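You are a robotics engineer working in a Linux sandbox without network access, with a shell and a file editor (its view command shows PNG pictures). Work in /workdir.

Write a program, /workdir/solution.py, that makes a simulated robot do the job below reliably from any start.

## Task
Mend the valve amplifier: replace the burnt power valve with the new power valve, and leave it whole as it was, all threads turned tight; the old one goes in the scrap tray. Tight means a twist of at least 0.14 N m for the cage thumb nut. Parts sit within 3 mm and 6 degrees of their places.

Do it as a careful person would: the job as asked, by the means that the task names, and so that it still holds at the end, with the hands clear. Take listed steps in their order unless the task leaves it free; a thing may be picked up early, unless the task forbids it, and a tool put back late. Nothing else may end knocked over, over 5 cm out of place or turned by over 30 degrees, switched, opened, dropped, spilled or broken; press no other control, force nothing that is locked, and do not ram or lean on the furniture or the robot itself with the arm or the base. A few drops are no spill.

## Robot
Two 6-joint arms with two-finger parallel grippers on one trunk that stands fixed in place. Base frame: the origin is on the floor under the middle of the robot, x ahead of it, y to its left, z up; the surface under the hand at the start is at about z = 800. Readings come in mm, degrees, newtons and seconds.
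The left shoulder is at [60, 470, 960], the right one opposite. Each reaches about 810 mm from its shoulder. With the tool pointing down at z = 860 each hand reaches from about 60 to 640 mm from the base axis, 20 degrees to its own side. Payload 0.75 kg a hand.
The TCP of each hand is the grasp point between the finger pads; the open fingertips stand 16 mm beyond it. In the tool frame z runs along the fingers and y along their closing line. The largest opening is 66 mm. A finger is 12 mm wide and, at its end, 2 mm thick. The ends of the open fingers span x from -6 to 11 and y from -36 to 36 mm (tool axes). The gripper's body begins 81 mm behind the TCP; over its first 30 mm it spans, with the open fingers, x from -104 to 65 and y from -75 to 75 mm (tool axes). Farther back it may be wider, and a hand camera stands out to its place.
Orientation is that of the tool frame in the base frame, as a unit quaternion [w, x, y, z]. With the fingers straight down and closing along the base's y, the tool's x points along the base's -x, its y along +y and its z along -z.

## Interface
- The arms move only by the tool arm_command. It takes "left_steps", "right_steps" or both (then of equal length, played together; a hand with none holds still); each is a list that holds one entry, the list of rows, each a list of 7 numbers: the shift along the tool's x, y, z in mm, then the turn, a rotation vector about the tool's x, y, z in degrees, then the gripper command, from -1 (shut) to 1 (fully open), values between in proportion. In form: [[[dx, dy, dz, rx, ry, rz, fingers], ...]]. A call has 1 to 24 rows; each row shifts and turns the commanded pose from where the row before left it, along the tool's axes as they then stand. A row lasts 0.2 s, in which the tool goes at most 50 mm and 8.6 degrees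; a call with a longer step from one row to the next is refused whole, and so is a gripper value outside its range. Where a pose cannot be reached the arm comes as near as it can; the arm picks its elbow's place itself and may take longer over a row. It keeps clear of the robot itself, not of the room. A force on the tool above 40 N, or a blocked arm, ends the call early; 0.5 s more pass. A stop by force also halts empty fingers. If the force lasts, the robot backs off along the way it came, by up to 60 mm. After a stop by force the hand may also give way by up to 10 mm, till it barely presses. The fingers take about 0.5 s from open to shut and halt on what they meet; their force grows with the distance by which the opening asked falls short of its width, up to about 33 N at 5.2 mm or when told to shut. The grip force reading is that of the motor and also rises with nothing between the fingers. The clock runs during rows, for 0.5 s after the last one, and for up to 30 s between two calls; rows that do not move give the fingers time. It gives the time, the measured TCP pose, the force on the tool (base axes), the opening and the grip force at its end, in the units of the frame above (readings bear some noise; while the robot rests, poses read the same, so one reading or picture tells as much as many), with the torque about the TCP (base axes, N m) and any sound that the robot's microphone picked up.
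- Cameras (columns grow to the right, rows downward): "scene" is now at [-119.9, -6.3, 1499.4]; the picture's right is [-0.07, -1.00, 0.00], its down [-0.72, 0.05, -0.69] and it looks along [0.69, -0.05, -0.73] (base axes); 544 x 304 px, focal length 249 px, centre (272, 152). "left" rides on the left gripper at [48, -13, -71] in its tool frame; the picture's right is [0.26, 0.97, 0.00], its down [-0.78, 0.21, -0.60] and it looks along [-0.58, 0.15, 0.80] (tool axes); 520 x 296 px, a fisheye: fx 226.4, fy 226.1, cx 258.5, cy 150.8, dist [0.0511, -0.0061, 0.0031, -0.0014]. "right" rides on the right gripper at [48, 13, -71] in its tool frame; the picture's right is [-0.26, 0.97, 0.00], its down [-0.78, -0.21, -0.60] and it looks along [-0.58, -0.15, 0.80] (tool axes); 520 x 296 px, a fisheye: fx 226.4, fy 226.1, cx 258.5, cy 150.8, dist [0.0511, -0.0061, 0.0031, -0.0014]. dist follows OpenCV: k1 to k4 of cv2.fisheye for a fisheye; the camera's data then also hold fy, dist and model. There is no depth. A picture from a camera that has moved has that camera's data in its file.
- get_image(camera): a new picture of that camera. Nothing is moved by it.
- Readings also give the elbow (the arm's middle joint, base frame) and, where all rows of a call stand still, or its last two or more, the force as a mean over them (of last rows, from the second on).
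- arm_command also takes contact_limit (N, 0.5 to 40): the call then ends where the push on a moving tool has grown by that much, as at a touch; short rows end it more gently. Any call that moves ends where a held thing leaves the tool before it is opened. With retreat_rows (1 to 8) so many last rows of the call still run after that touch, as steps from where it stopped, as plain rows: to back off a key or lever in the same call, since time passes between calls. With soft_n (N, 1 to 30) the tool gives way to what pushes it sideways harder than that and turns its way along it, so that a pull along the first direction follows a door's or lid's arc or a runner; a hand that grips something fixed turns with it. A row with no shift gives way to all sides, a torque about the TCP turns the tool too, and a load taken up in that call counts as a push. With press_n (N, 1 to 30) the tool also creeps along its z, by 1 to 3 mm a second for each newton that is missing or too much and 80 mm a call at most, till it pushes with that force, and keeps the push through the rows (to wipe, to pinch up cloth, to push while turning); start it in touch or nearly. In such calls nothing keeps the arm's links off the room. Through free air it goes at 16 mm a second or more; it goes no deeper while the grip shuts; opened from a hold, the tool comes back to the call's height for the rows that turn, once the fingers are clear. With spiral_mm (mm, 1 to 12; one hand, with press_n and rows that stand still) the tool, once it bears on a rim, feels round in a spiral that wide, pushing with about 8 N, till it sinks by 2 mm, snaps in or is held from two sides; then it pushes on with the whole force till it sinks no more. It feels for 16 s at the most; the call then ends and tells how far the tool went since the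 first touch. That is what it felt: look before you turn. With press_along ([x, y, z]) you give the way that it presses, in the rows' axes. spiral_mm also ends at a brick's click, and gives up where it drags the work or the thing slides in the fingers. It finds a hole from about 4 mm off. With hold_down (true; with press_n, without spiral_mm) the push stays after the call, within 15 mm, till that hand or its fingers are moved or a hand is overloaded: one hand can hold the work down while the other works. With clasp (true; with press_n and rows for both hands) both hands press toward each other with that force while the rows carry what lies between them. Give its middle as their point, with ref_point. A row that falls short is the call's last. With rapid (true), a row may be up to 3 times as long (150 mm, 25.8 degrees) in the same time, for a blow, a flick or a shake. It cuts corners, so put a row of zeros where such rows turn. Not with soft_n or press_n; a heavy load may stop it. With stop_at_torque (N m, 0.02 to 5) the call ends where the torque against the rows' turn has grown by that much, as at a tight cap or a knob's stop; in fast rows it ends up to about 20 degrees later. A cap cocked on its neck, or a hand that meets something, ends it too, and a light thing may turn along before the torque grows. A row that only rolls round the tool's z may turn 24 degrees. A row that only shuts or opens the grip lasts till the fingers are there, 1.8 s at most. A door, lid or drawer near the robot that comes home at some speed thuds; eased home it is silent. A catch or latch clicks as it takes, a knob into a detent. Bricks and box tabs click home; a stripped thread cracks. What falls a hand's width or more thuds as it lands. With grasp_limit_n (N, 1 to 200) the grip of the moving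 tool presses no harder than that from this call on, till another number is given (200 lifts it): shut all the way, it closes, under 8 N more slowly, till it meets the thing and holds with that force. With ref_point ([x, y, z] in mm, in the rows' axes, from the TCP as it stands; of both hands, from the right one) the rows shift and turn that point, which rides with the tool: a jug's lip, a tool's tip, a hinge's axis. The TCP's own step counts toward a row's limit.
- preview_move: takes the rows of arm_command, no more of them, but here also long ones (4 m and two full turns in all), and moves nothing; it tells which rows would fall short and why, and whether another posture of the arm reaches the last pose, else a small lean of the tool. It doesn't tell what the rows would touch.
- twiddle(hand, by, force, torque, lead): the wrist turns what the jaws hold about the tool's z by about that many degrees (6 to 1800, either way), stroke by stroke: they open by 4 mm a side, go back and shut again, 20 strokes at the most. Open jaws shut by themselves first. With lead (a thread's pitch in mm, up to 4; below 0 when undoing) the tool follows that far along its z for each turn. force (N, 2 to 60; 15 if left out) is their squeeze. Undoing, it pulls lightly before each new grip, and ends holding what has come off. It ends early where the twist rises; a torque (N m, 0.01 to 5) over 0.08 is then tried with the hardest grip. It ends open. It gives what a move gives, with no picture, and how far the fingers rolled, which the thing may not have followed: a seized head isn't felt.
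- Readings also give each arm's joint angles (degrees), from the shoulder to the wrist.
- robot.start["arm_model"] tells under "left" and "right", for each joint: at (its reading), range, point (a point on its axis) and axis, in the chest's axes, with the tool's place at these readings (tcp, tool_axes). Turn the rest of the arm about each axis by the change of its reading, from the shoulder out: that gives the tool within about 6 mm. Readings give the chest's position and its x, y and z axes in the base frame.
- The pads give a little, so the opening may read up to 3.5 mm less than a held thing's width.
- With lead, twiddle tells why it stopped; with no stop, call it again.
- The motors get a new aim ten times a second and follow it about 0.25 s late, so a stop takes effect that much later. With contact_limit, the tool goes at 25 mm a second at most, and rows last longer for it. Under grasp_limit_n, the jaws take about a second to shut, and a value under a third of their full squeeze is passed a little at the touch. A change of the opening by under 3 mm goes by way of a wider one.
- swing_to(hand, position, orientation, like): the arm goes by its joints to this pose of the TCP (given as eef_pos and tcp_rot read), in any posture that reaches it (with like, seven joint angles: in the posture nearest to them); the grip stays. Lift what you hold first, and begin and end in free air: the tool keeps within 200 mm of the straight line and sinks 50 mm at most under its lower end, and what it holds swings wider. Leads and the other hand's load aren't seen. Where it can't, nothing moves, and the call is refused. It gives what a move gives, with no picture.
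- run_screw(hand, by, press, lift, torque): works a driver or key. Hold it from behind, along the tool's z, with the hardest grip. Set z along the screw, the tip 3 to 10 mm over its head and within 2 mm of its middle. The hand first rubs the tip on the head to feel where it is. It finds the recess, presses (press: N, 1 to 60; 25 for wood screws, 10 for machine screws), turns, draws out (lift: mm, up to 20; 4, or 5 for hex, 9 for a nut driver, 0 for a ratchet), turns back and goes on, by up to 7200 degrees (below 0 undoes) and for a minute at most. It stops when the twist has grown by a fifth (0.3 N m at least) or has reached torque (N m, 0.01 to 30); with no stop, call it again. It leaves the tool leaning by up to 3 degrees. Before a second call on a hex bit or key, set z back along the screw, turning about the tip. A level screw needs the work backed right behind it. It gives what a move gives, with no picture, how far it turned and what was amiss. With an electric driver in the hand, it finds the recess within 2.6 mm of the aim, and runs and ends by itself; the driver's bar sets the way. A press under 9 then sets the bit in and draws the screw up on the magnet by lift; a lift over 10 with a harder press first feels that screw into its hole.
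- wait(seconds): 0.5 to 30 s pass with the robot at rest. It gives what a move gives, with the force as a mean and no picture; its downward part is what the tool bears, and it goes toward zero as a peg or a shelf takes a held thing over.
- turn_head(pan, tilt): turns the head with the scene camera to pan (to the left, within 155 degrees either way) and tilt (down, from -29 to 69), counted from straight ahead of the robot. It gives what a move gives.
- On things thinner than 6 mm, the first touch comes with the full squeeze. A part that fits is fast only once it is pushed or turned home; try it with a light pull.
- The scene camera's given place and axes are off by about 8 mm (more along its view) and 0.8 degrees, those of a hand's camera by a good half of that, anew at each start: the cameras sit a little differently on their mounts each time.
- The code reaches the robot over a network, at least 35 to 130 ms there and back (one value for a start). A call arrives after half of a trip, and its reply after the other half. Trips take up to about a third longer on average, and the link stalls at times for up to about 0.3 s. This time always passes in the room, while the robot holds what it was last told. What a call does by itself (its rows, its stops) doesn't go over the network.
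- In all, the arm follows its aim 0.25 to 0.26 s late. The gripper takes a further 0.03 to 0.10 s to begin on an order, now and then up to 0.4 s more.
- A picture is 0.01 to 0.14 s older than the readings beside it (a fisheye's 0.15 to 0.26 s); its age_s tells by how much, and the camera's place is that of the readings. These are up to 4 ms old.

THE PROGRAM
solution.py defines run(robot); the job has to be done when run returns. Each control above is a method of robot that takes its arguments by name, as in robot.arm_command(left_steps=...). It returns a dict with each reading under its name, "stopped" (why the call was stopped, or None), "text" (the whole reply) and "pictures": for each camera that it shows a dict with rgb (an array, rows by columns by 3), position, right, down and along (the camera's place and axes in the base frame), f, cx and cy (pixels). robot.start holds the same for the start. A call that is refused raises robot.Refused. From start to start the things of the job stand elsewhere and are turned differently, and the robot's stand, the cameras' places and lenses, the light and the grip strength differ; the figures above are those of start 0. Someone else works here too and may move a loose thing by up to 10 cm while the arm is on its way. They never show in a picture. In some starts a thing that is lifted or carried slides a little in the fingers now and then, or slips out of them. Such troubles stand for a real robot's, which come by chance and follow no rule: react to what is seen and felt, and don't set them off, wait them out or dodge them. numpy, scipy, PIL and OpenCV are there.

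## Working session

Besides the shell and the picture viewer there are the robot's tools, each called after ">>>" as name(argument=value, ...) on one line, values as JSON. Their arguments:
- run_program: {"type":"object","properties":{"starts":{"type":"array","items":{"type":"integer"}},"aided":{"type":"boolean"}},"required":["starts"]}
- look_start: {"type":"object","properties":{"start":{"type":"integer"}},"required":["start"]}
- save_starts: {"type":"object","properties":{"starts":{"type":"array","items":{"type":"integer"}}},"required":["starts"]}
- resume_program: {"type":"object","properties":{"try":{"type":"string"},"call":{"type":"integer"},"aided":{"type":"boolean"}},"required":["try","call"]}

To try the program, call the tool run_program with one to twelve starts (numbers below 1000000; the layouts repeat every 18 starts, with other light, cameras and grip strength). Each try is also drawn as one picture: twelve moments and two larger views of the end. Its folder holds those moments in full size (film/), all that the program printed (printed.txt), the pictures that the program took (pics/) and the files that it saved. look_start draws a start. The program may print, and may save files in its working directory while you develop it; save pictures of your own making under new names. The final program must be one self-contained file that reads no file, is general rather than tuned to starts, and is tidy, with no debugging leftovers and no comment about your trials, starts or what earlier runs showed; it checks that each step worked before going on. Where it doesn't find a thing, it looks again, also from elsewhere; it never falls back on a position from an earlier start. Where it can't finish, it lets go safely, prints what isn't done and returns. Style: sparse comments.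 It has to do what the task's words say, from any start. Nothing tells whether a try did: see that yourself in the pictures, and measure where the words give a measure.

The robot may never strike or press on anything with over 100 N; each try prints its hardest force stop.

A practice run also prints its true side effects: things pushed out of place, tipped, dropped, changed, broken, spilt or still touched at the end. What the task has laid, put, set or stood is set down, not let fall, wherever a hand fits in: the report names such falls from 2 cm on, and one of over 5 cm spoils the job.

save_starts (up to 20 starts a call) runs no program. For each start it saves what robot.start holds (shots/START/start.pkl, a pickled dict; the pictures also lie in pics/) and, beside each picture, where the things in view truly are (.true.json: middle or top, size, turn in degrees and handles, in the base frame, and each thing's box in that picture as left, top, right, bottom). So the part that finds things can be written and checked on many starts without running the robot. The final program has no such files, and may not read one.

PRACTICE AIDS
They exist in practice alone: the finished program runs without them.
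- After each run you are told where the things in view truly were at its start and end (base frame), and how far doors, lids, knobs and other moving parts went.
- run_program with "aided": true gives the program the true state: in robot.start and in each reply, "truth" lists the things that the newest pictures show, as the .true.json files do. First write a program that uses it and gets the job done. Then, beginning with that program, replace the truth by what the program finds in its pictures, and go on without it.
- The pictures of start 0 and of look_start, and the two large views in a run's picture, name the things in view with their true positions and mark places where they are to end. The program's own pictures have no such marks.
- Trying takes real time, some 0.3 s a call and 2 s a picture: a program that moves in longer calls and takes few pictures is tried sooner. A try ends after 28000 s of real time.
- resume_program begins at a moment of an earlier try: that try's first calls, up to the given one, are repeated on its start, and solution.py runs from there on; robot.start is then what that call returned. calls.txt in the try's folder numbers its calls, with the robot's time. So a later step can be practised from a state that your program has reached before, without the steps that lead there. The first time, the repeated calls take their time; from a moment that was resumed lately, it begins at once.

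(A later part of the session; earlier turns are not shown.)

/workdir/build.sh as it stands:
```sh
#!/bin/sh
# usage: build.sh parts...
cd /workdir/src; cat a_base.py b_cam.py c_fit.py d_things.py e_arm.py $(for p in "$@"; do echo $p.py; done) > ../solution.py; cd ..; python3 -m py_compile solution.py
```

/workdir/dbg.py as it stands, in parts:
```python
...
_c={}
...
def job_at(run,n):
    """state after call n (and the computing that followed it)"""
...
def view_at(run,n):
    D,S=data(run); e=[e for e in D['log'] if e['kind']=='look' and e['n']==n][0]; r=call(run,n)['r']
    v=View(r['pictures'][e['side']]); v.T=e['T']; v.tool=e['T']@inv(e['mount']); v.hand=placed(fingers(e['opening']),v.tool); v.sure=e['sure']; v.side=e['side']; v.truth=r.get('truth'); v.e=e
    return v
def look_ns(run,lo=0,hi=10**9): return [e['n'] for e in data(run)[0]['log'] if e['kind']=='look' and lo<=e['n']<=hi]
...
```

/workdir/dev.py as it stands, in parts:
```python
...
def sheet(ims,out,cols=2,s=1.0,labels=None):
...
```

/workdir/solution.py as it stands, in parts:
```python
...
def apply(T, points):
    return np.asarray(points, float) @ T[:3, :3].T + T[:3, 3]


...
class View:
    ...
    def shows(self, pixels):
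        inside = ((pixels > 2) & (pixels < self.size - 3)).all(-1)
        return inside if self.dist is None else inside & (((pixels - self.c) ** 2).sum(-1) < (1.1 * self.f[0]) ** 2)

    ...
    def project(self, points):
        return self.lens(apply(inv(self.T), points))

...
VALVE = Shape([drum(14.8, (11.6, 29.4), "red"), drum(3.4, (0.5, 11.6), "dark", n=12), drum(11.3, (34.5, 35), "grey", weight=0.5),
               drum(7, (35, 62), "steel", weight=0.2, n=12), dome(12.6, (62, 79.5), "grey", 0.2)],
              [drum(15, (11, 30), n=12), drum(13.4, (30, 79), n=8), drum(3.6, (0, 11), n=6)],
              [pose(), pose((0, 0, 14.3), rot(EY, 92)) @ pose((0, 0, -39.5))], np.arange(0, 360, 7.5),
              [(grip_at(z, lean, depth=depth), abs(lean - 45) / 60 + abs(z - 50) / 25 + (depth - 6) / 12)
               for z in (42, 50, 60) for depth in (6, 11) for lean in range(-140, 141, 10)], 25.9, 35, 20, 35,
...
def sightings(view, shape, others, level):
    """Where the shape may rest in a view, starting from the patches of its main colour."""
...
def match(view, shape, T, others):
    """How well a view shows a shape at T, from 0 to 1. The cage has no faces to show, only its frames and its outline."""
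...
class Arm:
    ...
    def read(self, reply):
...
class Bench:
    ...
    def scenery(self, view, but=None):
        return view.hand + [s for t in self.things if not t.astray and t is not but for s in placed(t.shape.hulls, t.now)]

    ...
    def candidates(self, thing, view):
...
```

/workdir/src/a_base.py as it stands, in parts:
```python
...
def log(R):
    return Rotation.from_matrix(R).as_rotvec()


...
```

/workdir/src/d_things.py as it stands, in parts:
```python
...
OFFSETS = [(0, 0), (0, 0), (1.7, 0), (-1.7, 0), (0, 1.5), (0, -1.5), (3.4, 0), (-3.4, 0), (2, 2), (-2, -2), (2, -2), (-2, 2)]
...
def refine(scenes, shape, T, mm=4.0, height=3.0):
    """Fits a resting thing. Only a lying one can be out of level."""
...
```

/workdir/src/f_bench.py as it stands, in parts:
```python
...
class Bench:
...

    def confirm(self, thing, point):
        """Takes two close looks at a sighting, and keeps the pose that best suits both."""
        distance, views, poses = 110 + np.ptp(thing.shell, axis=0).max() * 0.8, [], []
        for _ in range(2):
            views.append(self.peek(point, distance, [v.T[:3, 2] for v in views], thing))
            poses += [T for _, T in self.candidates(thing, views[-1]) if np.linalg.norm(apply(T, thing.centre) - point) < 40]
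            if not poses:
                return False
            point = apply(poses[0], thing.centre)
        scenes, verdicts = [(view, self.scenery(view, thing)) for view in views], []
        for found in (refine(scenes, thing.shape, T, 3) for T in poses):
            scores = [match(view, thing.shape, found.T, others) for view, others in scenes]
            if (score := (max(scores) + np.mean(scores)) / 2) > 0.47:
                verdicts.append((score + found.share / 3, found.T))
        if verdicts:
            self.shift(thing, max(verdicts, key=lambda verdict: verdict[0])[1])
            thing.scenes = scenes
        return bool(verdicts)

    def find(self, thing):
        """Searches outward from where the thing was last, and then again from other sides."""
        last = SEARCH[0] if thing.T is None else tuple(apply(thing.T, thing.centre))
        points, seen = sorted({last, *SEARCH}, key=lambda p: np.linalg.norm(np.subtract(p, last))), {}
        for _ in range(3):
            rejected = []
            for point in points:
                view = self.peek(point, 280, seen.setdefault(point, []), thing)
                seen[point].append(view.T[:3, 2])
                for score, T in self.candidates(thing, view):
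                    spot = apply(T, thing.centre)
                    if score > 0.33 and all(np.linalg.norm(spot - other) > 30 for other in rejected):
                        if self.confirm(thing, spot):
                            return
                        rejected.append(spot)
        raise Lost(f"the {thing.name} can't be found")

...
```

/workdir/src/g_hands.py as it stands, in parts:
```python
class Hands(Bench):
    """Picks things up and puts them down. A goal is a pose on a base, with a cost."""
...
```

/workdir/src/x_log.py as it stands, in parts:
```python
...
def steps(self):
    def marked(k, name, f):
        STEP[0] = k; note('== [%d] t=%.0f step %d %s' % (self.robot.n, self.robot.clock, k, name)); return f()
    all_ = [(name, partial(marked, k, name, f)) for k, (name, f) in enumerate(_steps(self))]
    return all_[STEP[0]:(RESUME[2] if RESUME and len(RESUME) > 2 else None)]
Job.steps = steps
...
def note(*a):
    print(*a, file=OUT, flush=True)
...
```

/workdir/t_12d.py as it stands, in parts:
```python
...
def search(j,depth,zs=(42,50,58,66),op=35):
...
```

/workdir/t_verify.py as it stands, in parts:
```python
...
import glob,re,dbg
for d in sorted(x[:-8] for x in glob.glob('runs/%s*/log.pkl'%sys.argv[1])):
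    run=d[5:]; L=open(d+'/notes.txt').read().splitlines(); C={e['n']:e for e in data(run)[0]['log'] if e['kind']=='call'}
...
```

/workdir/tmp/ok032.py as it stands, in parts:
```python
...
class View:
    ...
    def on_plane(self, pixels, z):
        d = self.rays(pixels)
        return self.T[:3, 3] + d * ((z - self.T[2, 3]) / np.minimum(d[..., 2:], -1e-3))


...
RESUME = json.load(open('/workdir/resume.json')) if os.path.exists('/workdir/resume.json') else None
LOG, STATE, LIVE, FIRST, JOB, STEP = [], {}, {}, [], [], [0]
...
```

View /workdir/tmp/a.png

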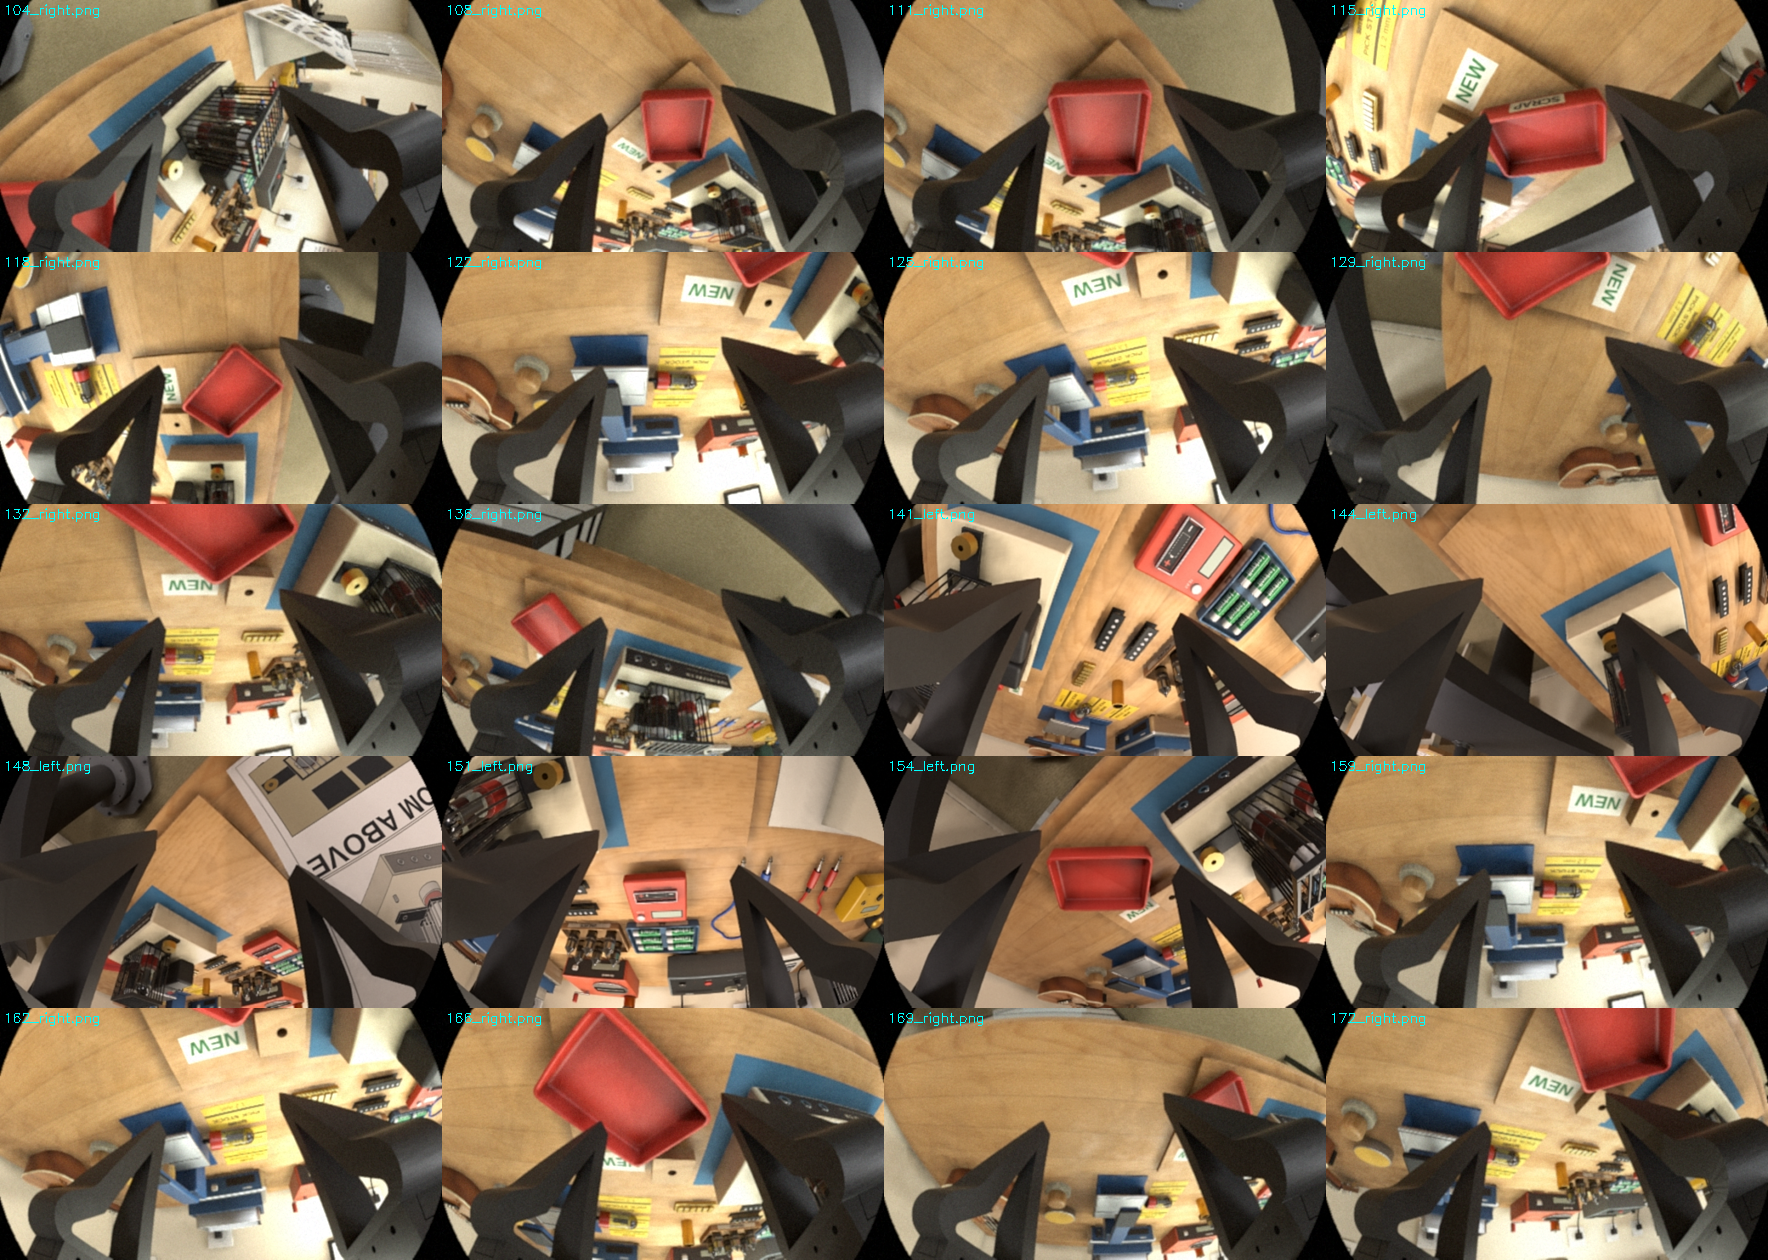

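```bash
cd /workdir; export OMP_NUM_THREADS=1; cp solution.py old/solution_058.py; ./build.sh f_bench g_hands h_job x_log; sed -i 's/^def run(robot):\n    p = Proxy/&/' solution.py; python - <<'E'
s=open('/workdir/solution.py').read()
a="return all_[STEP[0]:(RESUME[2] if RESUME and len(RESUME) > 2 else None)]"
assert a in s
open('/workdir/solution.py','w').write(s.replace(a,"return all_[:3]"))
E
echo ok
```

```text
ok
```

>>> run_program(starts=[1920])

```text
start 1920: the program ran to its end; ended at 425 s after 197 calls; force stops 0; side effects: none; picture: runs/059_start1920/film.png
truly, at the start (base frame, mm): valve cage middle [455.0, 180.0, 900.0], turned -90.0 degrees; power valve middle [455.0, 207.0, 895.0], turned -90.0 degrees; power valve middle [674.0, -59.0, 815.0], turned -9.0 degrees; cage thumb nut middle [455.0, 268.0, 864.0], turned -90.0 degrees; cage thumb nut middle [455.0, 92.0, 864.0], turned -90.0 degrees; burnt power valve middle [455.0, 153.0, 895.0], turned -90.0 degrees; scrap tray top [427.0, -31.0, 813.0], turned 47.0 degrees; scrap tray middle [427.0, -31.0, 821.0], turned 47.0 degrees; valve amplifier middle [475.0, 180.0, 854.0], turned -90.0 degrees; amplifier service board middle [460.0, 180.0, 812.0], turned -90.0 degrees; pickup bobbin middle [625.0, 190.0, 807.0], turned -87.0 degrees; pick punch lever middle [653.0, -150.0, 880.0], turned to -0.0 degrees (shut 0.0, open 10.0); cell tester middle [650.0, 330.0, 814.0], turned -90.0 degrees; plastic card middle [640.0, -40.0, 801.0], turned -89.0 degrees; guitar bridge middle [630.0, 75.0, 806.0], turned -90.0 degrees; jack plug middle [618.0, 450.0, 807.0], turned -90.0 degrees
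truly, at the end (base frame, mm): valve cage middle [455.0, 180.0, 900.0], turned -90.0 degrees; power valve middle [455.0, 207.0, 895.0], turned -90.0 degrees; power valve middle [674.0, -59.0, 815.0], turned -9.0 degrees; cage thumb nut middle [455.0, 268.0, 864.0], turned -90.0 degrees; cage thumb nut middle [455.0, 92.0, 864.0], turned -90.0 degrees; burnt power valve middle [455.0, 153.0, 895.0], turned -90.0 degrees; scrap tray top [427.0, -31.0, 813.0], turned 47.0 degrees; valve amplifier middle [475.0, 180.0, 854.0], turned -90.0 degrees; amplifier service board middle [460.0, 180.0, 812.0], turned -90.0 degrees
truly, parts that move: pick punch lever turns from 0 (shut) to 10 (open) degrees: -0 at the start, -0 to -0 on the way, -0 at the end; cell tester test button slides from 0 (shut) to 3 (open) mm: -0 at the start, -0 to -0 on the way, -0 at the end; top spares drawers spares drawer slides from 0 (shut) to 328 (open) mm: 0 at the start, 0 to 0 on the way, 0 at the end
Giving up, as the new valve can't be found. Not done: find the new valve; draw the hands clear.
```

```bash
cd /workdir; export OMP_NUM_THREADS=1; cp old/solution_058.py solution.py; grep -v ' look ' runs/059_start1920/notes.txt | sed 's/  */ /g' | cut -c1-170; cat > t_a.py <<'E'
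from dbg import *
import re
ims=[];lab=[]
for run,T0 in (('059_start1920',None),('055_start1236',None)):
    L=open(f'runs/{run}/notes.txt').read()
    a=int(re.search(r'\[(\d+)\] t=\d+ step 2',L)[1]); m=re.search(r'\[(\d+)\] t=\d+ step 3',L); b=int(m[1]) if m else 10**4
    for n in look_ns(run,a+1,b):
        j=job_at(run,n-1); v=view_at(run,n); c=np.array([218,-238,815.])
        px=v.project(c); d=np.linalg.norm(c-v.T[:3,3])
        if not v.shows(px) or d>380: continue
        others=j.scenery(v,j.new)
        raw=[T for T in sightings(v,VALVE,others,j.level) if np.linalg.norm(apply(T,j.new.centre)-c)<50]
        C=[(round(s,2),T[:3,3].round(),T[:3,2].round(2)) for s,T in j.candidates(j.new,v) if np.linalg.norm(apply(T,j.new.centre)-c)<50]
        print(run,n,int(d),len(raw),[round(match(v,VALVE,T,others),2) for T in raw],C[:1])
        r=int(55*226/d); p=px.astype(int)
        im=np.pad(v.rgb,((80,80),(80,80),(0,0)))[p[1]+80-r:p[1]+80+r,p[0]+80-r:p[0]+80+r].astype(np.uint8)
        ims.append(cv2.resize(im,(240,240),interpolation=cv2.INTER_CUBIC)); lab.append(n)
sheet(ims[:28],'a.png',7,1,lab)
E
python t_a.py
```

```text
== [0] t=0 step 0 find the amplifier
 [42] calibrated left [-0.64 0.19 0.23 1.64 -1.29 0.37] [-454.07 -178.36 0.06] [-6.3 -1.27 10.35] [-0.09 -0.29 -0.14]
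 [79] calibrated right [ 0.19 0.02 -0.23 -1.79 -0.77 2.68] [-467.04 -178.8 0.96] [ 4.68 1.36 -2.31] [-0.08 -0.23 -0.16]
== [79] t=167 step 1 find the scrap tray
 [88] confirm(scrap tray) -> True T=T[ -27.1 -210.07 808.3 ]/[ 0. -0. 46.7]
 [88] find(scrap tray) -> None T=T[ -27.1 -210.07 808.3 ]/[ 0. -0. 46.7]
== [88] t=183 step 2 find the new valve
 [111] confirm(new valve) -> False lost
 [132] confirm(new valve) -> False lost
 [142] confirm(new valve) -> False lost
 [166] confirm(new valve) -> False lost
 [176] confirm(new valve) -> False lost
 [194] find !! Lost("the new valve can't be found")
 [196] recover() -> None
calls 197 cpu 57.174287017 clock 424.8 MB 187
059_start1920 97 310 5 [np.float64(0.16), np.float64(0.23), np.float64(0.11), np.float64(0.26), np.float64(0.31)] []
059_start1920 108 252 5 [np.float64(0.24), np.float64(0.45), np.float64(0.57), np.float64(0.53), np.float64(0.56)] [(np.float64(0.45), array([ 217., -278.,  815.]), array([ 0.1 ,  1.  , -0.01]))]
059_start1920 111 292 5 [np.float64(0.12), np.float64(0.46), np.float64(0.45), np.float64(0.36), np.float64(0.35)] [(np.float64(0.46), array([ 214., -274.,  815.]), array([ 0.2 ,  0.98, -0.03]))]
059_start1920 129 263 5 [np.float64(0.23), np.float64(0.45), np.float64(0.52), np.float64(0.43), np.float64(0.49)] [(np.float64(0.45), array([ 216., -278.,  815.]), array([ 0.1 ,  0.99, -0.01]))]
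059_start1920 132 298 5 [np.float64(0.08), np.float64(0.47), np.float64(0.35), np.float64(0.14), np.float64(0.42)] [(np.float64(0.47), array([ 214., -275.,  815.]), array([ 0.2 ,  0.98, -0.04]))]
059_start1920 139 325 5 [np.float64(0.38), np.float64(0.53), np.float64(0.43), np.float64(0.3), np.float64(0.33)] [(np.float64(0.38), array([ 215., -261.,  800.]), array([0., 0., 1.]))]
059_start1920 142 345 5 [np.float64(0.37), np.float64(0.48), np.float64(0.32), np.float64(0.45), np.float64(0.22)] [(np.float64(0.37), array([ 210., -261.,  800.]), array([0., 0., 1.]))]
059_start1920 160 365 0 [] []
059_start1920 163 310 5 [np.float64(0.33), np.float64(0.42), np.float64(0.34), np.float64(0.3), np.float64(0.37)] [(np.float64(0.33), array([ 216., -262.,  800.]), array([ 0., -0.,  1.]))]
059_start1920 166 334 5 [np.float64(0.36), np.float64(0.32), np.float64(0.5), np.float64(0.46), np.float64(0.5)] [(np.float64(0.36), array([ 208., -261.,  800.]), array([0., 0., 1.]))]
059_start1920 169 327 5 [np.float64(0.33), np.float64(0.55), np.float64(0.36), np.float64(0.3), np.float64(0.29)] [(np.float64(0.36), array([ 201., -274.,  817.]), array([ 0.49,  0.87, -0.05]))]
059_start1920 173 262 5 [np.float64(0.28), np.float64(0.44), np.float64(0.55), np.float64(0.54), np.float64(0.41)] [(np.float64(0.44), array([ 216., -278.,  815.]), array([ 0.12,  0.99, -0.02]))]
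059_start1920 176 293 5 [np.float64(0.13), np.float64(0.45), np.float64(0.44), np.float64(0.32), np.float64(0.32)] [(np.float64(0.45), array([ 214., -274.,  815.]), array([ 0.21,  0.98, -0.05]))]
055_start1236 70 310 5 [np.float64(0.17), np.float64(0.29), np.float64(0.25), np.float64(0.17), np.float64(0.03)] []
055_start1236 78 253 5 [np.float64(0.24), np.float64(0.42), np.float64(0.55), np.float64(0.54), np.float64(0.49)] [(np.float64(0.42), array([ 217., -276.,  814.]), array([ 0.12,  0.99, -0.01]))]
055_start1236 80 297 5 [np.float64(0.09), np.float64(0.49), np.float64(0.37), np.float64(0.47), np.float64(0.11)] [(np.float64(0.49), array([ 214., -273.,  815.]), array([ 0.21,  0.98, -0.05]))]
055_start1236 94 257 5 [np.float64(0.17), np.float64(0.66), np.float64(0.6), np.float64(0.47), np.float64(0.57)] [(np.float64(0.66), array([ 219., -279.,  814.]), array([ 0.11,  0.99, -0.04]))]
055_start1236 96 255 5 [np.float64(0.27), np.float64(0.45), np.float64(0.55), np.float64(0.44), np.float64(0.49)] [(np.float64(0.45), array([ 211., -276.,  815.]), array([ 0.12,  0.99, -0.02]))]
055_start1236 98 256 5 [np.float64(0.26), np.float64(0.4), np.float64(0.51), np.float64(0.52), np.float64(0.41)] [(np.float64(0.41), array([ 207., -276.,  815.]), array([ 0.13,  0.99, -0.05]))]
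055_start1236 100 321 5 [np.float64(0.24), np.float64(0.36), np.float64(0.19), np.float64(0.06), np.float64(0.16)] [(np.float64(0.36), array([ 213., -276.,  815.]), array([ 0.18,  0.98, -0.04]))]
055_start1236 103 338 5 [np.float64(0.34), np.float64(0.3), np.float64(0.45), np.float64(0.46), np.float64(0.42)] [(np.float64(0.34), array([ 213., -260.,  800.]), array([ 0., -0.,  1.]))]
055_start1236 116 368 0 [] []
055_start1236 122 297 5 [np.float64(0.07), np.float64(0.48), np.float64(0.37), np.float64(0.4), np.float64(0.44)] [(np.float64(0.48), array([ 215., -273.,  815.]), array([ 0.18,  0.98, -0.04]))]
055_start1236 124 292 5 [np.float64(0.24), np.float64(0.47), np.float64(0.55), np.float64(0.42), np.float64(0.52)] [(np.float64(0.47), array([ 216., -277.,  815.]), array([ 0.14,  0.99, -0.03]))]
```

View /workdir/tmp/a.png

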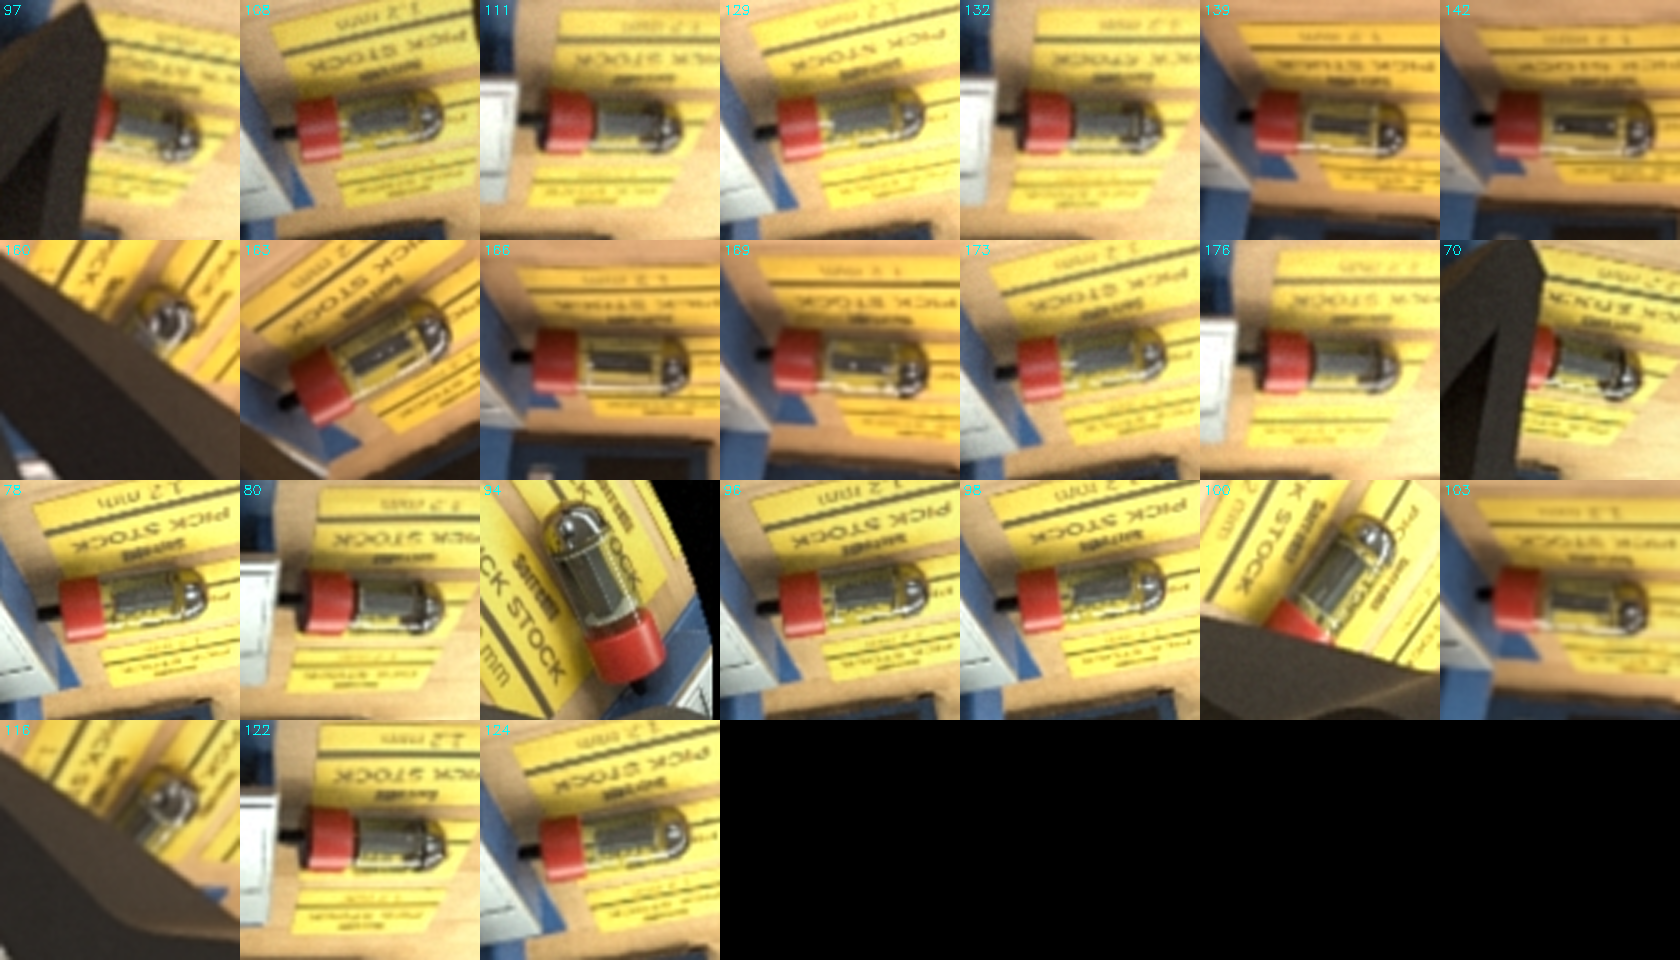

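```bash
cd /workdir; export OMP_NUM_THREADS=1; cat > t_conf.py <<'E'
from dbg import *
import re,glob,dbg
for d in sorted(sum([glob.glob('runs/%s*/log.pkl'%p) for p in sys.argv[1:]],[])):
    run=d[5:-8]; L=open(f'runs/{run}/notes.txt').read()
    for m in re.finditer(r'\[(\d+)\] confirm\(([\w ]+)\) -> (False)',L):
        n=int(m[1]); ns=look_ns(run,0,n)[-2:]; j=job_at(run,ns[0]-1)
        t=[t for t in j.things if t.name==m[2] and t.astray][0]
        views=[view_at(run,k) for k in ns]
        v=views[-1]; point=v.on_plane(v.c,820)
        poses=[T for v in views for _,T in j.candidates(t,v)]
        scenes=[(v,j.scenery(v,t)) for v in views]; o=[]
        for T in poses:
            f=refine(scenes,t.shape,T,3); s=[match(v,t.shape,f.T,ot) for v,ot in scenes]
            o.append(((max(s)+np.mean(s))/2,f.share,apply(f.T,t.centre).round(),f.T[:3,2].round(1)))
        o.sort(key=lambda x:-x[0])
        nxt=re.search(r'find\(%s\) -> None T=T(\[.*?\])'%m[2],L[m.end():])
        print(run,n,m[2],['%.2f %.2f %s %s'%x for x in o[:2]],'| then',nxt and re.sub(' +',' ',nxt[1]),flush=True)
    dbg._c.clear()
E
time python t_conf.py 059 057 056 055 049 045 2>&1 | cut -c1-230
```

```text
045_start579 71 new valve ['0.65 0.80 [ -77. -110.  824.] [-0.2  1.  -0. ]', '0.65 0.80 [ -77. -110.  824.] [-0.2  1.  -0. ]'] | then [ -73.16 -130.35 824.76]
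045_start629 383 cage ['0.63 0.44 [  0.   1. 900.] [0. 0. 1.]', '0.62 0.44 [  0.   1. 900.] [0. 0. 1.]'] | then [ 1.62 0.58 851.6 ]
045_start629 461 cage ['0.62 0.44 [  0.   1. 899.] [-0.  0.  1.]', '0.61 0.43 [  0.   1. 899.] [0. 0. 1.]'] | then [ 0.9 0.43 852.25]
045_start635 67 new valve ['0.56 0.79 [-87.  14. 824.] [-0.2  1.  -0.1]', '0.53 0.68 [-87.  14. 824.] [-0.2  1.  -0.1]'] | then [-82.36 -6.54 823.57]
045_start750 70 new valve ['0.31 0.00 [  -5. -138.  823.] [ 0.9  0.4 -0. ]', '0.26 0.34 [201.  91. 820.] [-0.  0.  1.]'] | then [ 213.56 -277.97 815.12]
049_start1122 526 thumb nut ['0.42 0.31 [  0. -69. 861.] [-0.5 -0.9 -0. ]', '0.40 0.25 [  0. -67. 860.] [-0. -0. -1.]'] | then None
049_start1122 550 thumb nut ['0.46 0.36 [  2. -90. 863.] [ 0.9 -0.5  0. ]', '0.45 0.36 [  7. -92. 863.] [-0.9  0.3  0. ]'] | then None
049_start1122 580 thumb nut ['0.43 0.30 [ -9. -75. 864.] [-0.3  0.9 -0. ]', '0.42 0.20 [ -9. -73. 860.] [-0.  0.  1.]'] | then None
055_start1236 80 new valve ['0.46 0.38 [ 218. -254.  815.] [ 0.3  1.  -0.1]', '0.46 0.56 [ 219. -256.  814.] [ 0.1  1.  -0. ]'] | then [ 214.88 -276.29 814.37]
055_start1236 94 new valve ['0.57 0.62 [ 220. -258.  813.] [ 0.1  1.  -0. ]', '0.55 0.57 [ 220. -258.  814.] [ 0.1  1.  -0. ]'] | then [ 214.88 -276.29 814.37]
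055_start1236 98 new valve ['0.44 0.43 [ 215. -256.  814.] [ 0.1  1.  -0. ]', '0.44 0.43 [ 214. -256.  814.] [ 0.1  1.  -0. ]'] | then [ 214.88 -276.29 814.37]
055_start1255 73 new valve ['0.63 0.56 [126. -71. 821.] [0. 0. 1.]', '0.63 0.00 [ -81. -173.  829.] [0. 0. 1.]'] | then [126.49 -71.54 800. ]
055_start1369 65 new valve ['0.38 0.59 [-67.  68. 824.] [-0.7  0.7 -0. ]', '0.38 0.58 [-68.  70. 823.] [-0.6  0.8 -0.1]'] | then [-51.64 53.93 823.8 ]
055_start1445 71 new valve ['0.35 0.51 [-86.  14. 823.] [ 0.  1. -0.]', '0.35 0.07 [  13. -157.  822.] [ 0.8  0.6 -0. ]'] | then [-81.96 -5.96 824.83]
055_start1445 75 new valve ['0.60 0.05 [ -17. -138.  829.] [-0.  0.  1.]', '0.45 0.60 [-87.  15. 823.] [-0.3  1.  -0. ]'] | then [-81.96 -5.96 824.83]
056_start1502 67 new valve ['0.42 0.27 [ 129. -155.  814.] [ 1.  0. -0.]', '0.42 0.31 [ 127. -155.  815.] [ 1.  -0.1  0. ]'] | then [ 95.8 -154.62 827.14]
056_start1559 71 new valve ['0.59 0.06 [  -7. -137.  829.] [ 0. -0.  1.]', '0.33 0.01 [ -26. -128.  823.] [-0.8  0.6 -0. ]'] | then [-50.03 0.06 824.61]
056_start1616 74 new valve ['0.43 0.10 [  17. -178.  823.] [ 0.2 -1.  -0. ]', '0.41 0.10 [  16. -176.  824.] [ 0.7 -0.7 -0. ]'] | then [-93.8 -10.45 824.76]
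056_start1616 77 new valve [] | then [-93.8 -10.45 824.76]
056_start1635 620 thumb nut ['0.51 0.41 [-40. 283. 807.] [ 0. -0.  1.]', '0.47 0.29 [-41. 283. 807.] [-0.  0. -1.]'] | then None
059_start1920 111 new valve ['0.45 0.50 [ 218. -257.  815.] [ 0.1  1.  -0. ]', '0.45 0.53 [ 218. -258.  815.] [ 0.2  1.  -0. ]'] | then None
059_start1920 132 new valve ['0.46 0.40 [ 217. -258.  815.] [ 0.2  1.  -0. ]', '0.45 0.49 [ 218. -258.  814.] [ 0.1  1.  -0. ]'] | then None
059_start1920 142 new valve ['0.40 0.06 [  11. -175.  829.] [-0.  0.  1.]', '0.37 0.27 [ 215. -262.  821.] [0. 0. 1.]'] | then None
059_start1920 166 new valve ['0.46 0.12 [  21. -182.  821.] [ 0.8 -0.6 -0. ]', '0.37 0.27 [ 217. -262.  821.] [ 0. -0.  1.]'] | then None
059_start1920 176 new valve ['0.45 0.54 [ 218. -257.  815.] [ 0.2  1.  -0. ]', '0.44 0.49 [ 218. -257.  814.] [ 0.1  1.  -0. ]'] | then None
real	1m51.203s
user	1m48.367s
sys	0m1.295s
```

```bash
cd /workdir; export OMP_NUM_THREADS=1; python - <<'E'
def sub(f,a,b):
    s=open(f).read(); assert s.count(a)==1,(f,a,s.count(a)); open(f,'w').write(s.replace(a,b))
f='src/f_bench.py'
sub(f,'def confirm(self, thing, point):','def confirm(self, thing, point, credit):')
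sub(f,'''"""Takes two close looks at a sighting, and keeps the pose that best suits both."""''','''"""Takes two close looks at a sighting, and keeps the pose that best suits both. With credit, edges count too."""''')
sub(f,'(max(scores) + np.mean(scores)) / 2) > 0.47:','(max(scores) + np.mean(scores)) / 2) + credit * found.share > 0.47:')
sub(f,'''        for _ in range(3):
            rejected = []''','''        for credit in (0, 0.2, 0.3):
            rejected = []''')
sub(f,'if self.confirm(thing, spot):','if self.confirm(thing, spot, credit):')
open('src/x_fault2.py','w').write('''
if os.getcwd().endswith('2250'):
    _goes_in, MISSES = Hands.goes_in, {}
    def goes_in(self, thing, goal, entry):
        MISSES[thing.name] = MISSES.get(thing.name, 0) + 1
        if MISSES[thing.name] > len(OFFSETS):
            return _goes_in(self, thing, goal, entry)
        note('  FAULT', thing.name)
        return False
    Hands.goes_in = goes_in
''')
E
./build.sh f_bench g_hands h_job x_log x_fault2
```

```text
(no output)
```

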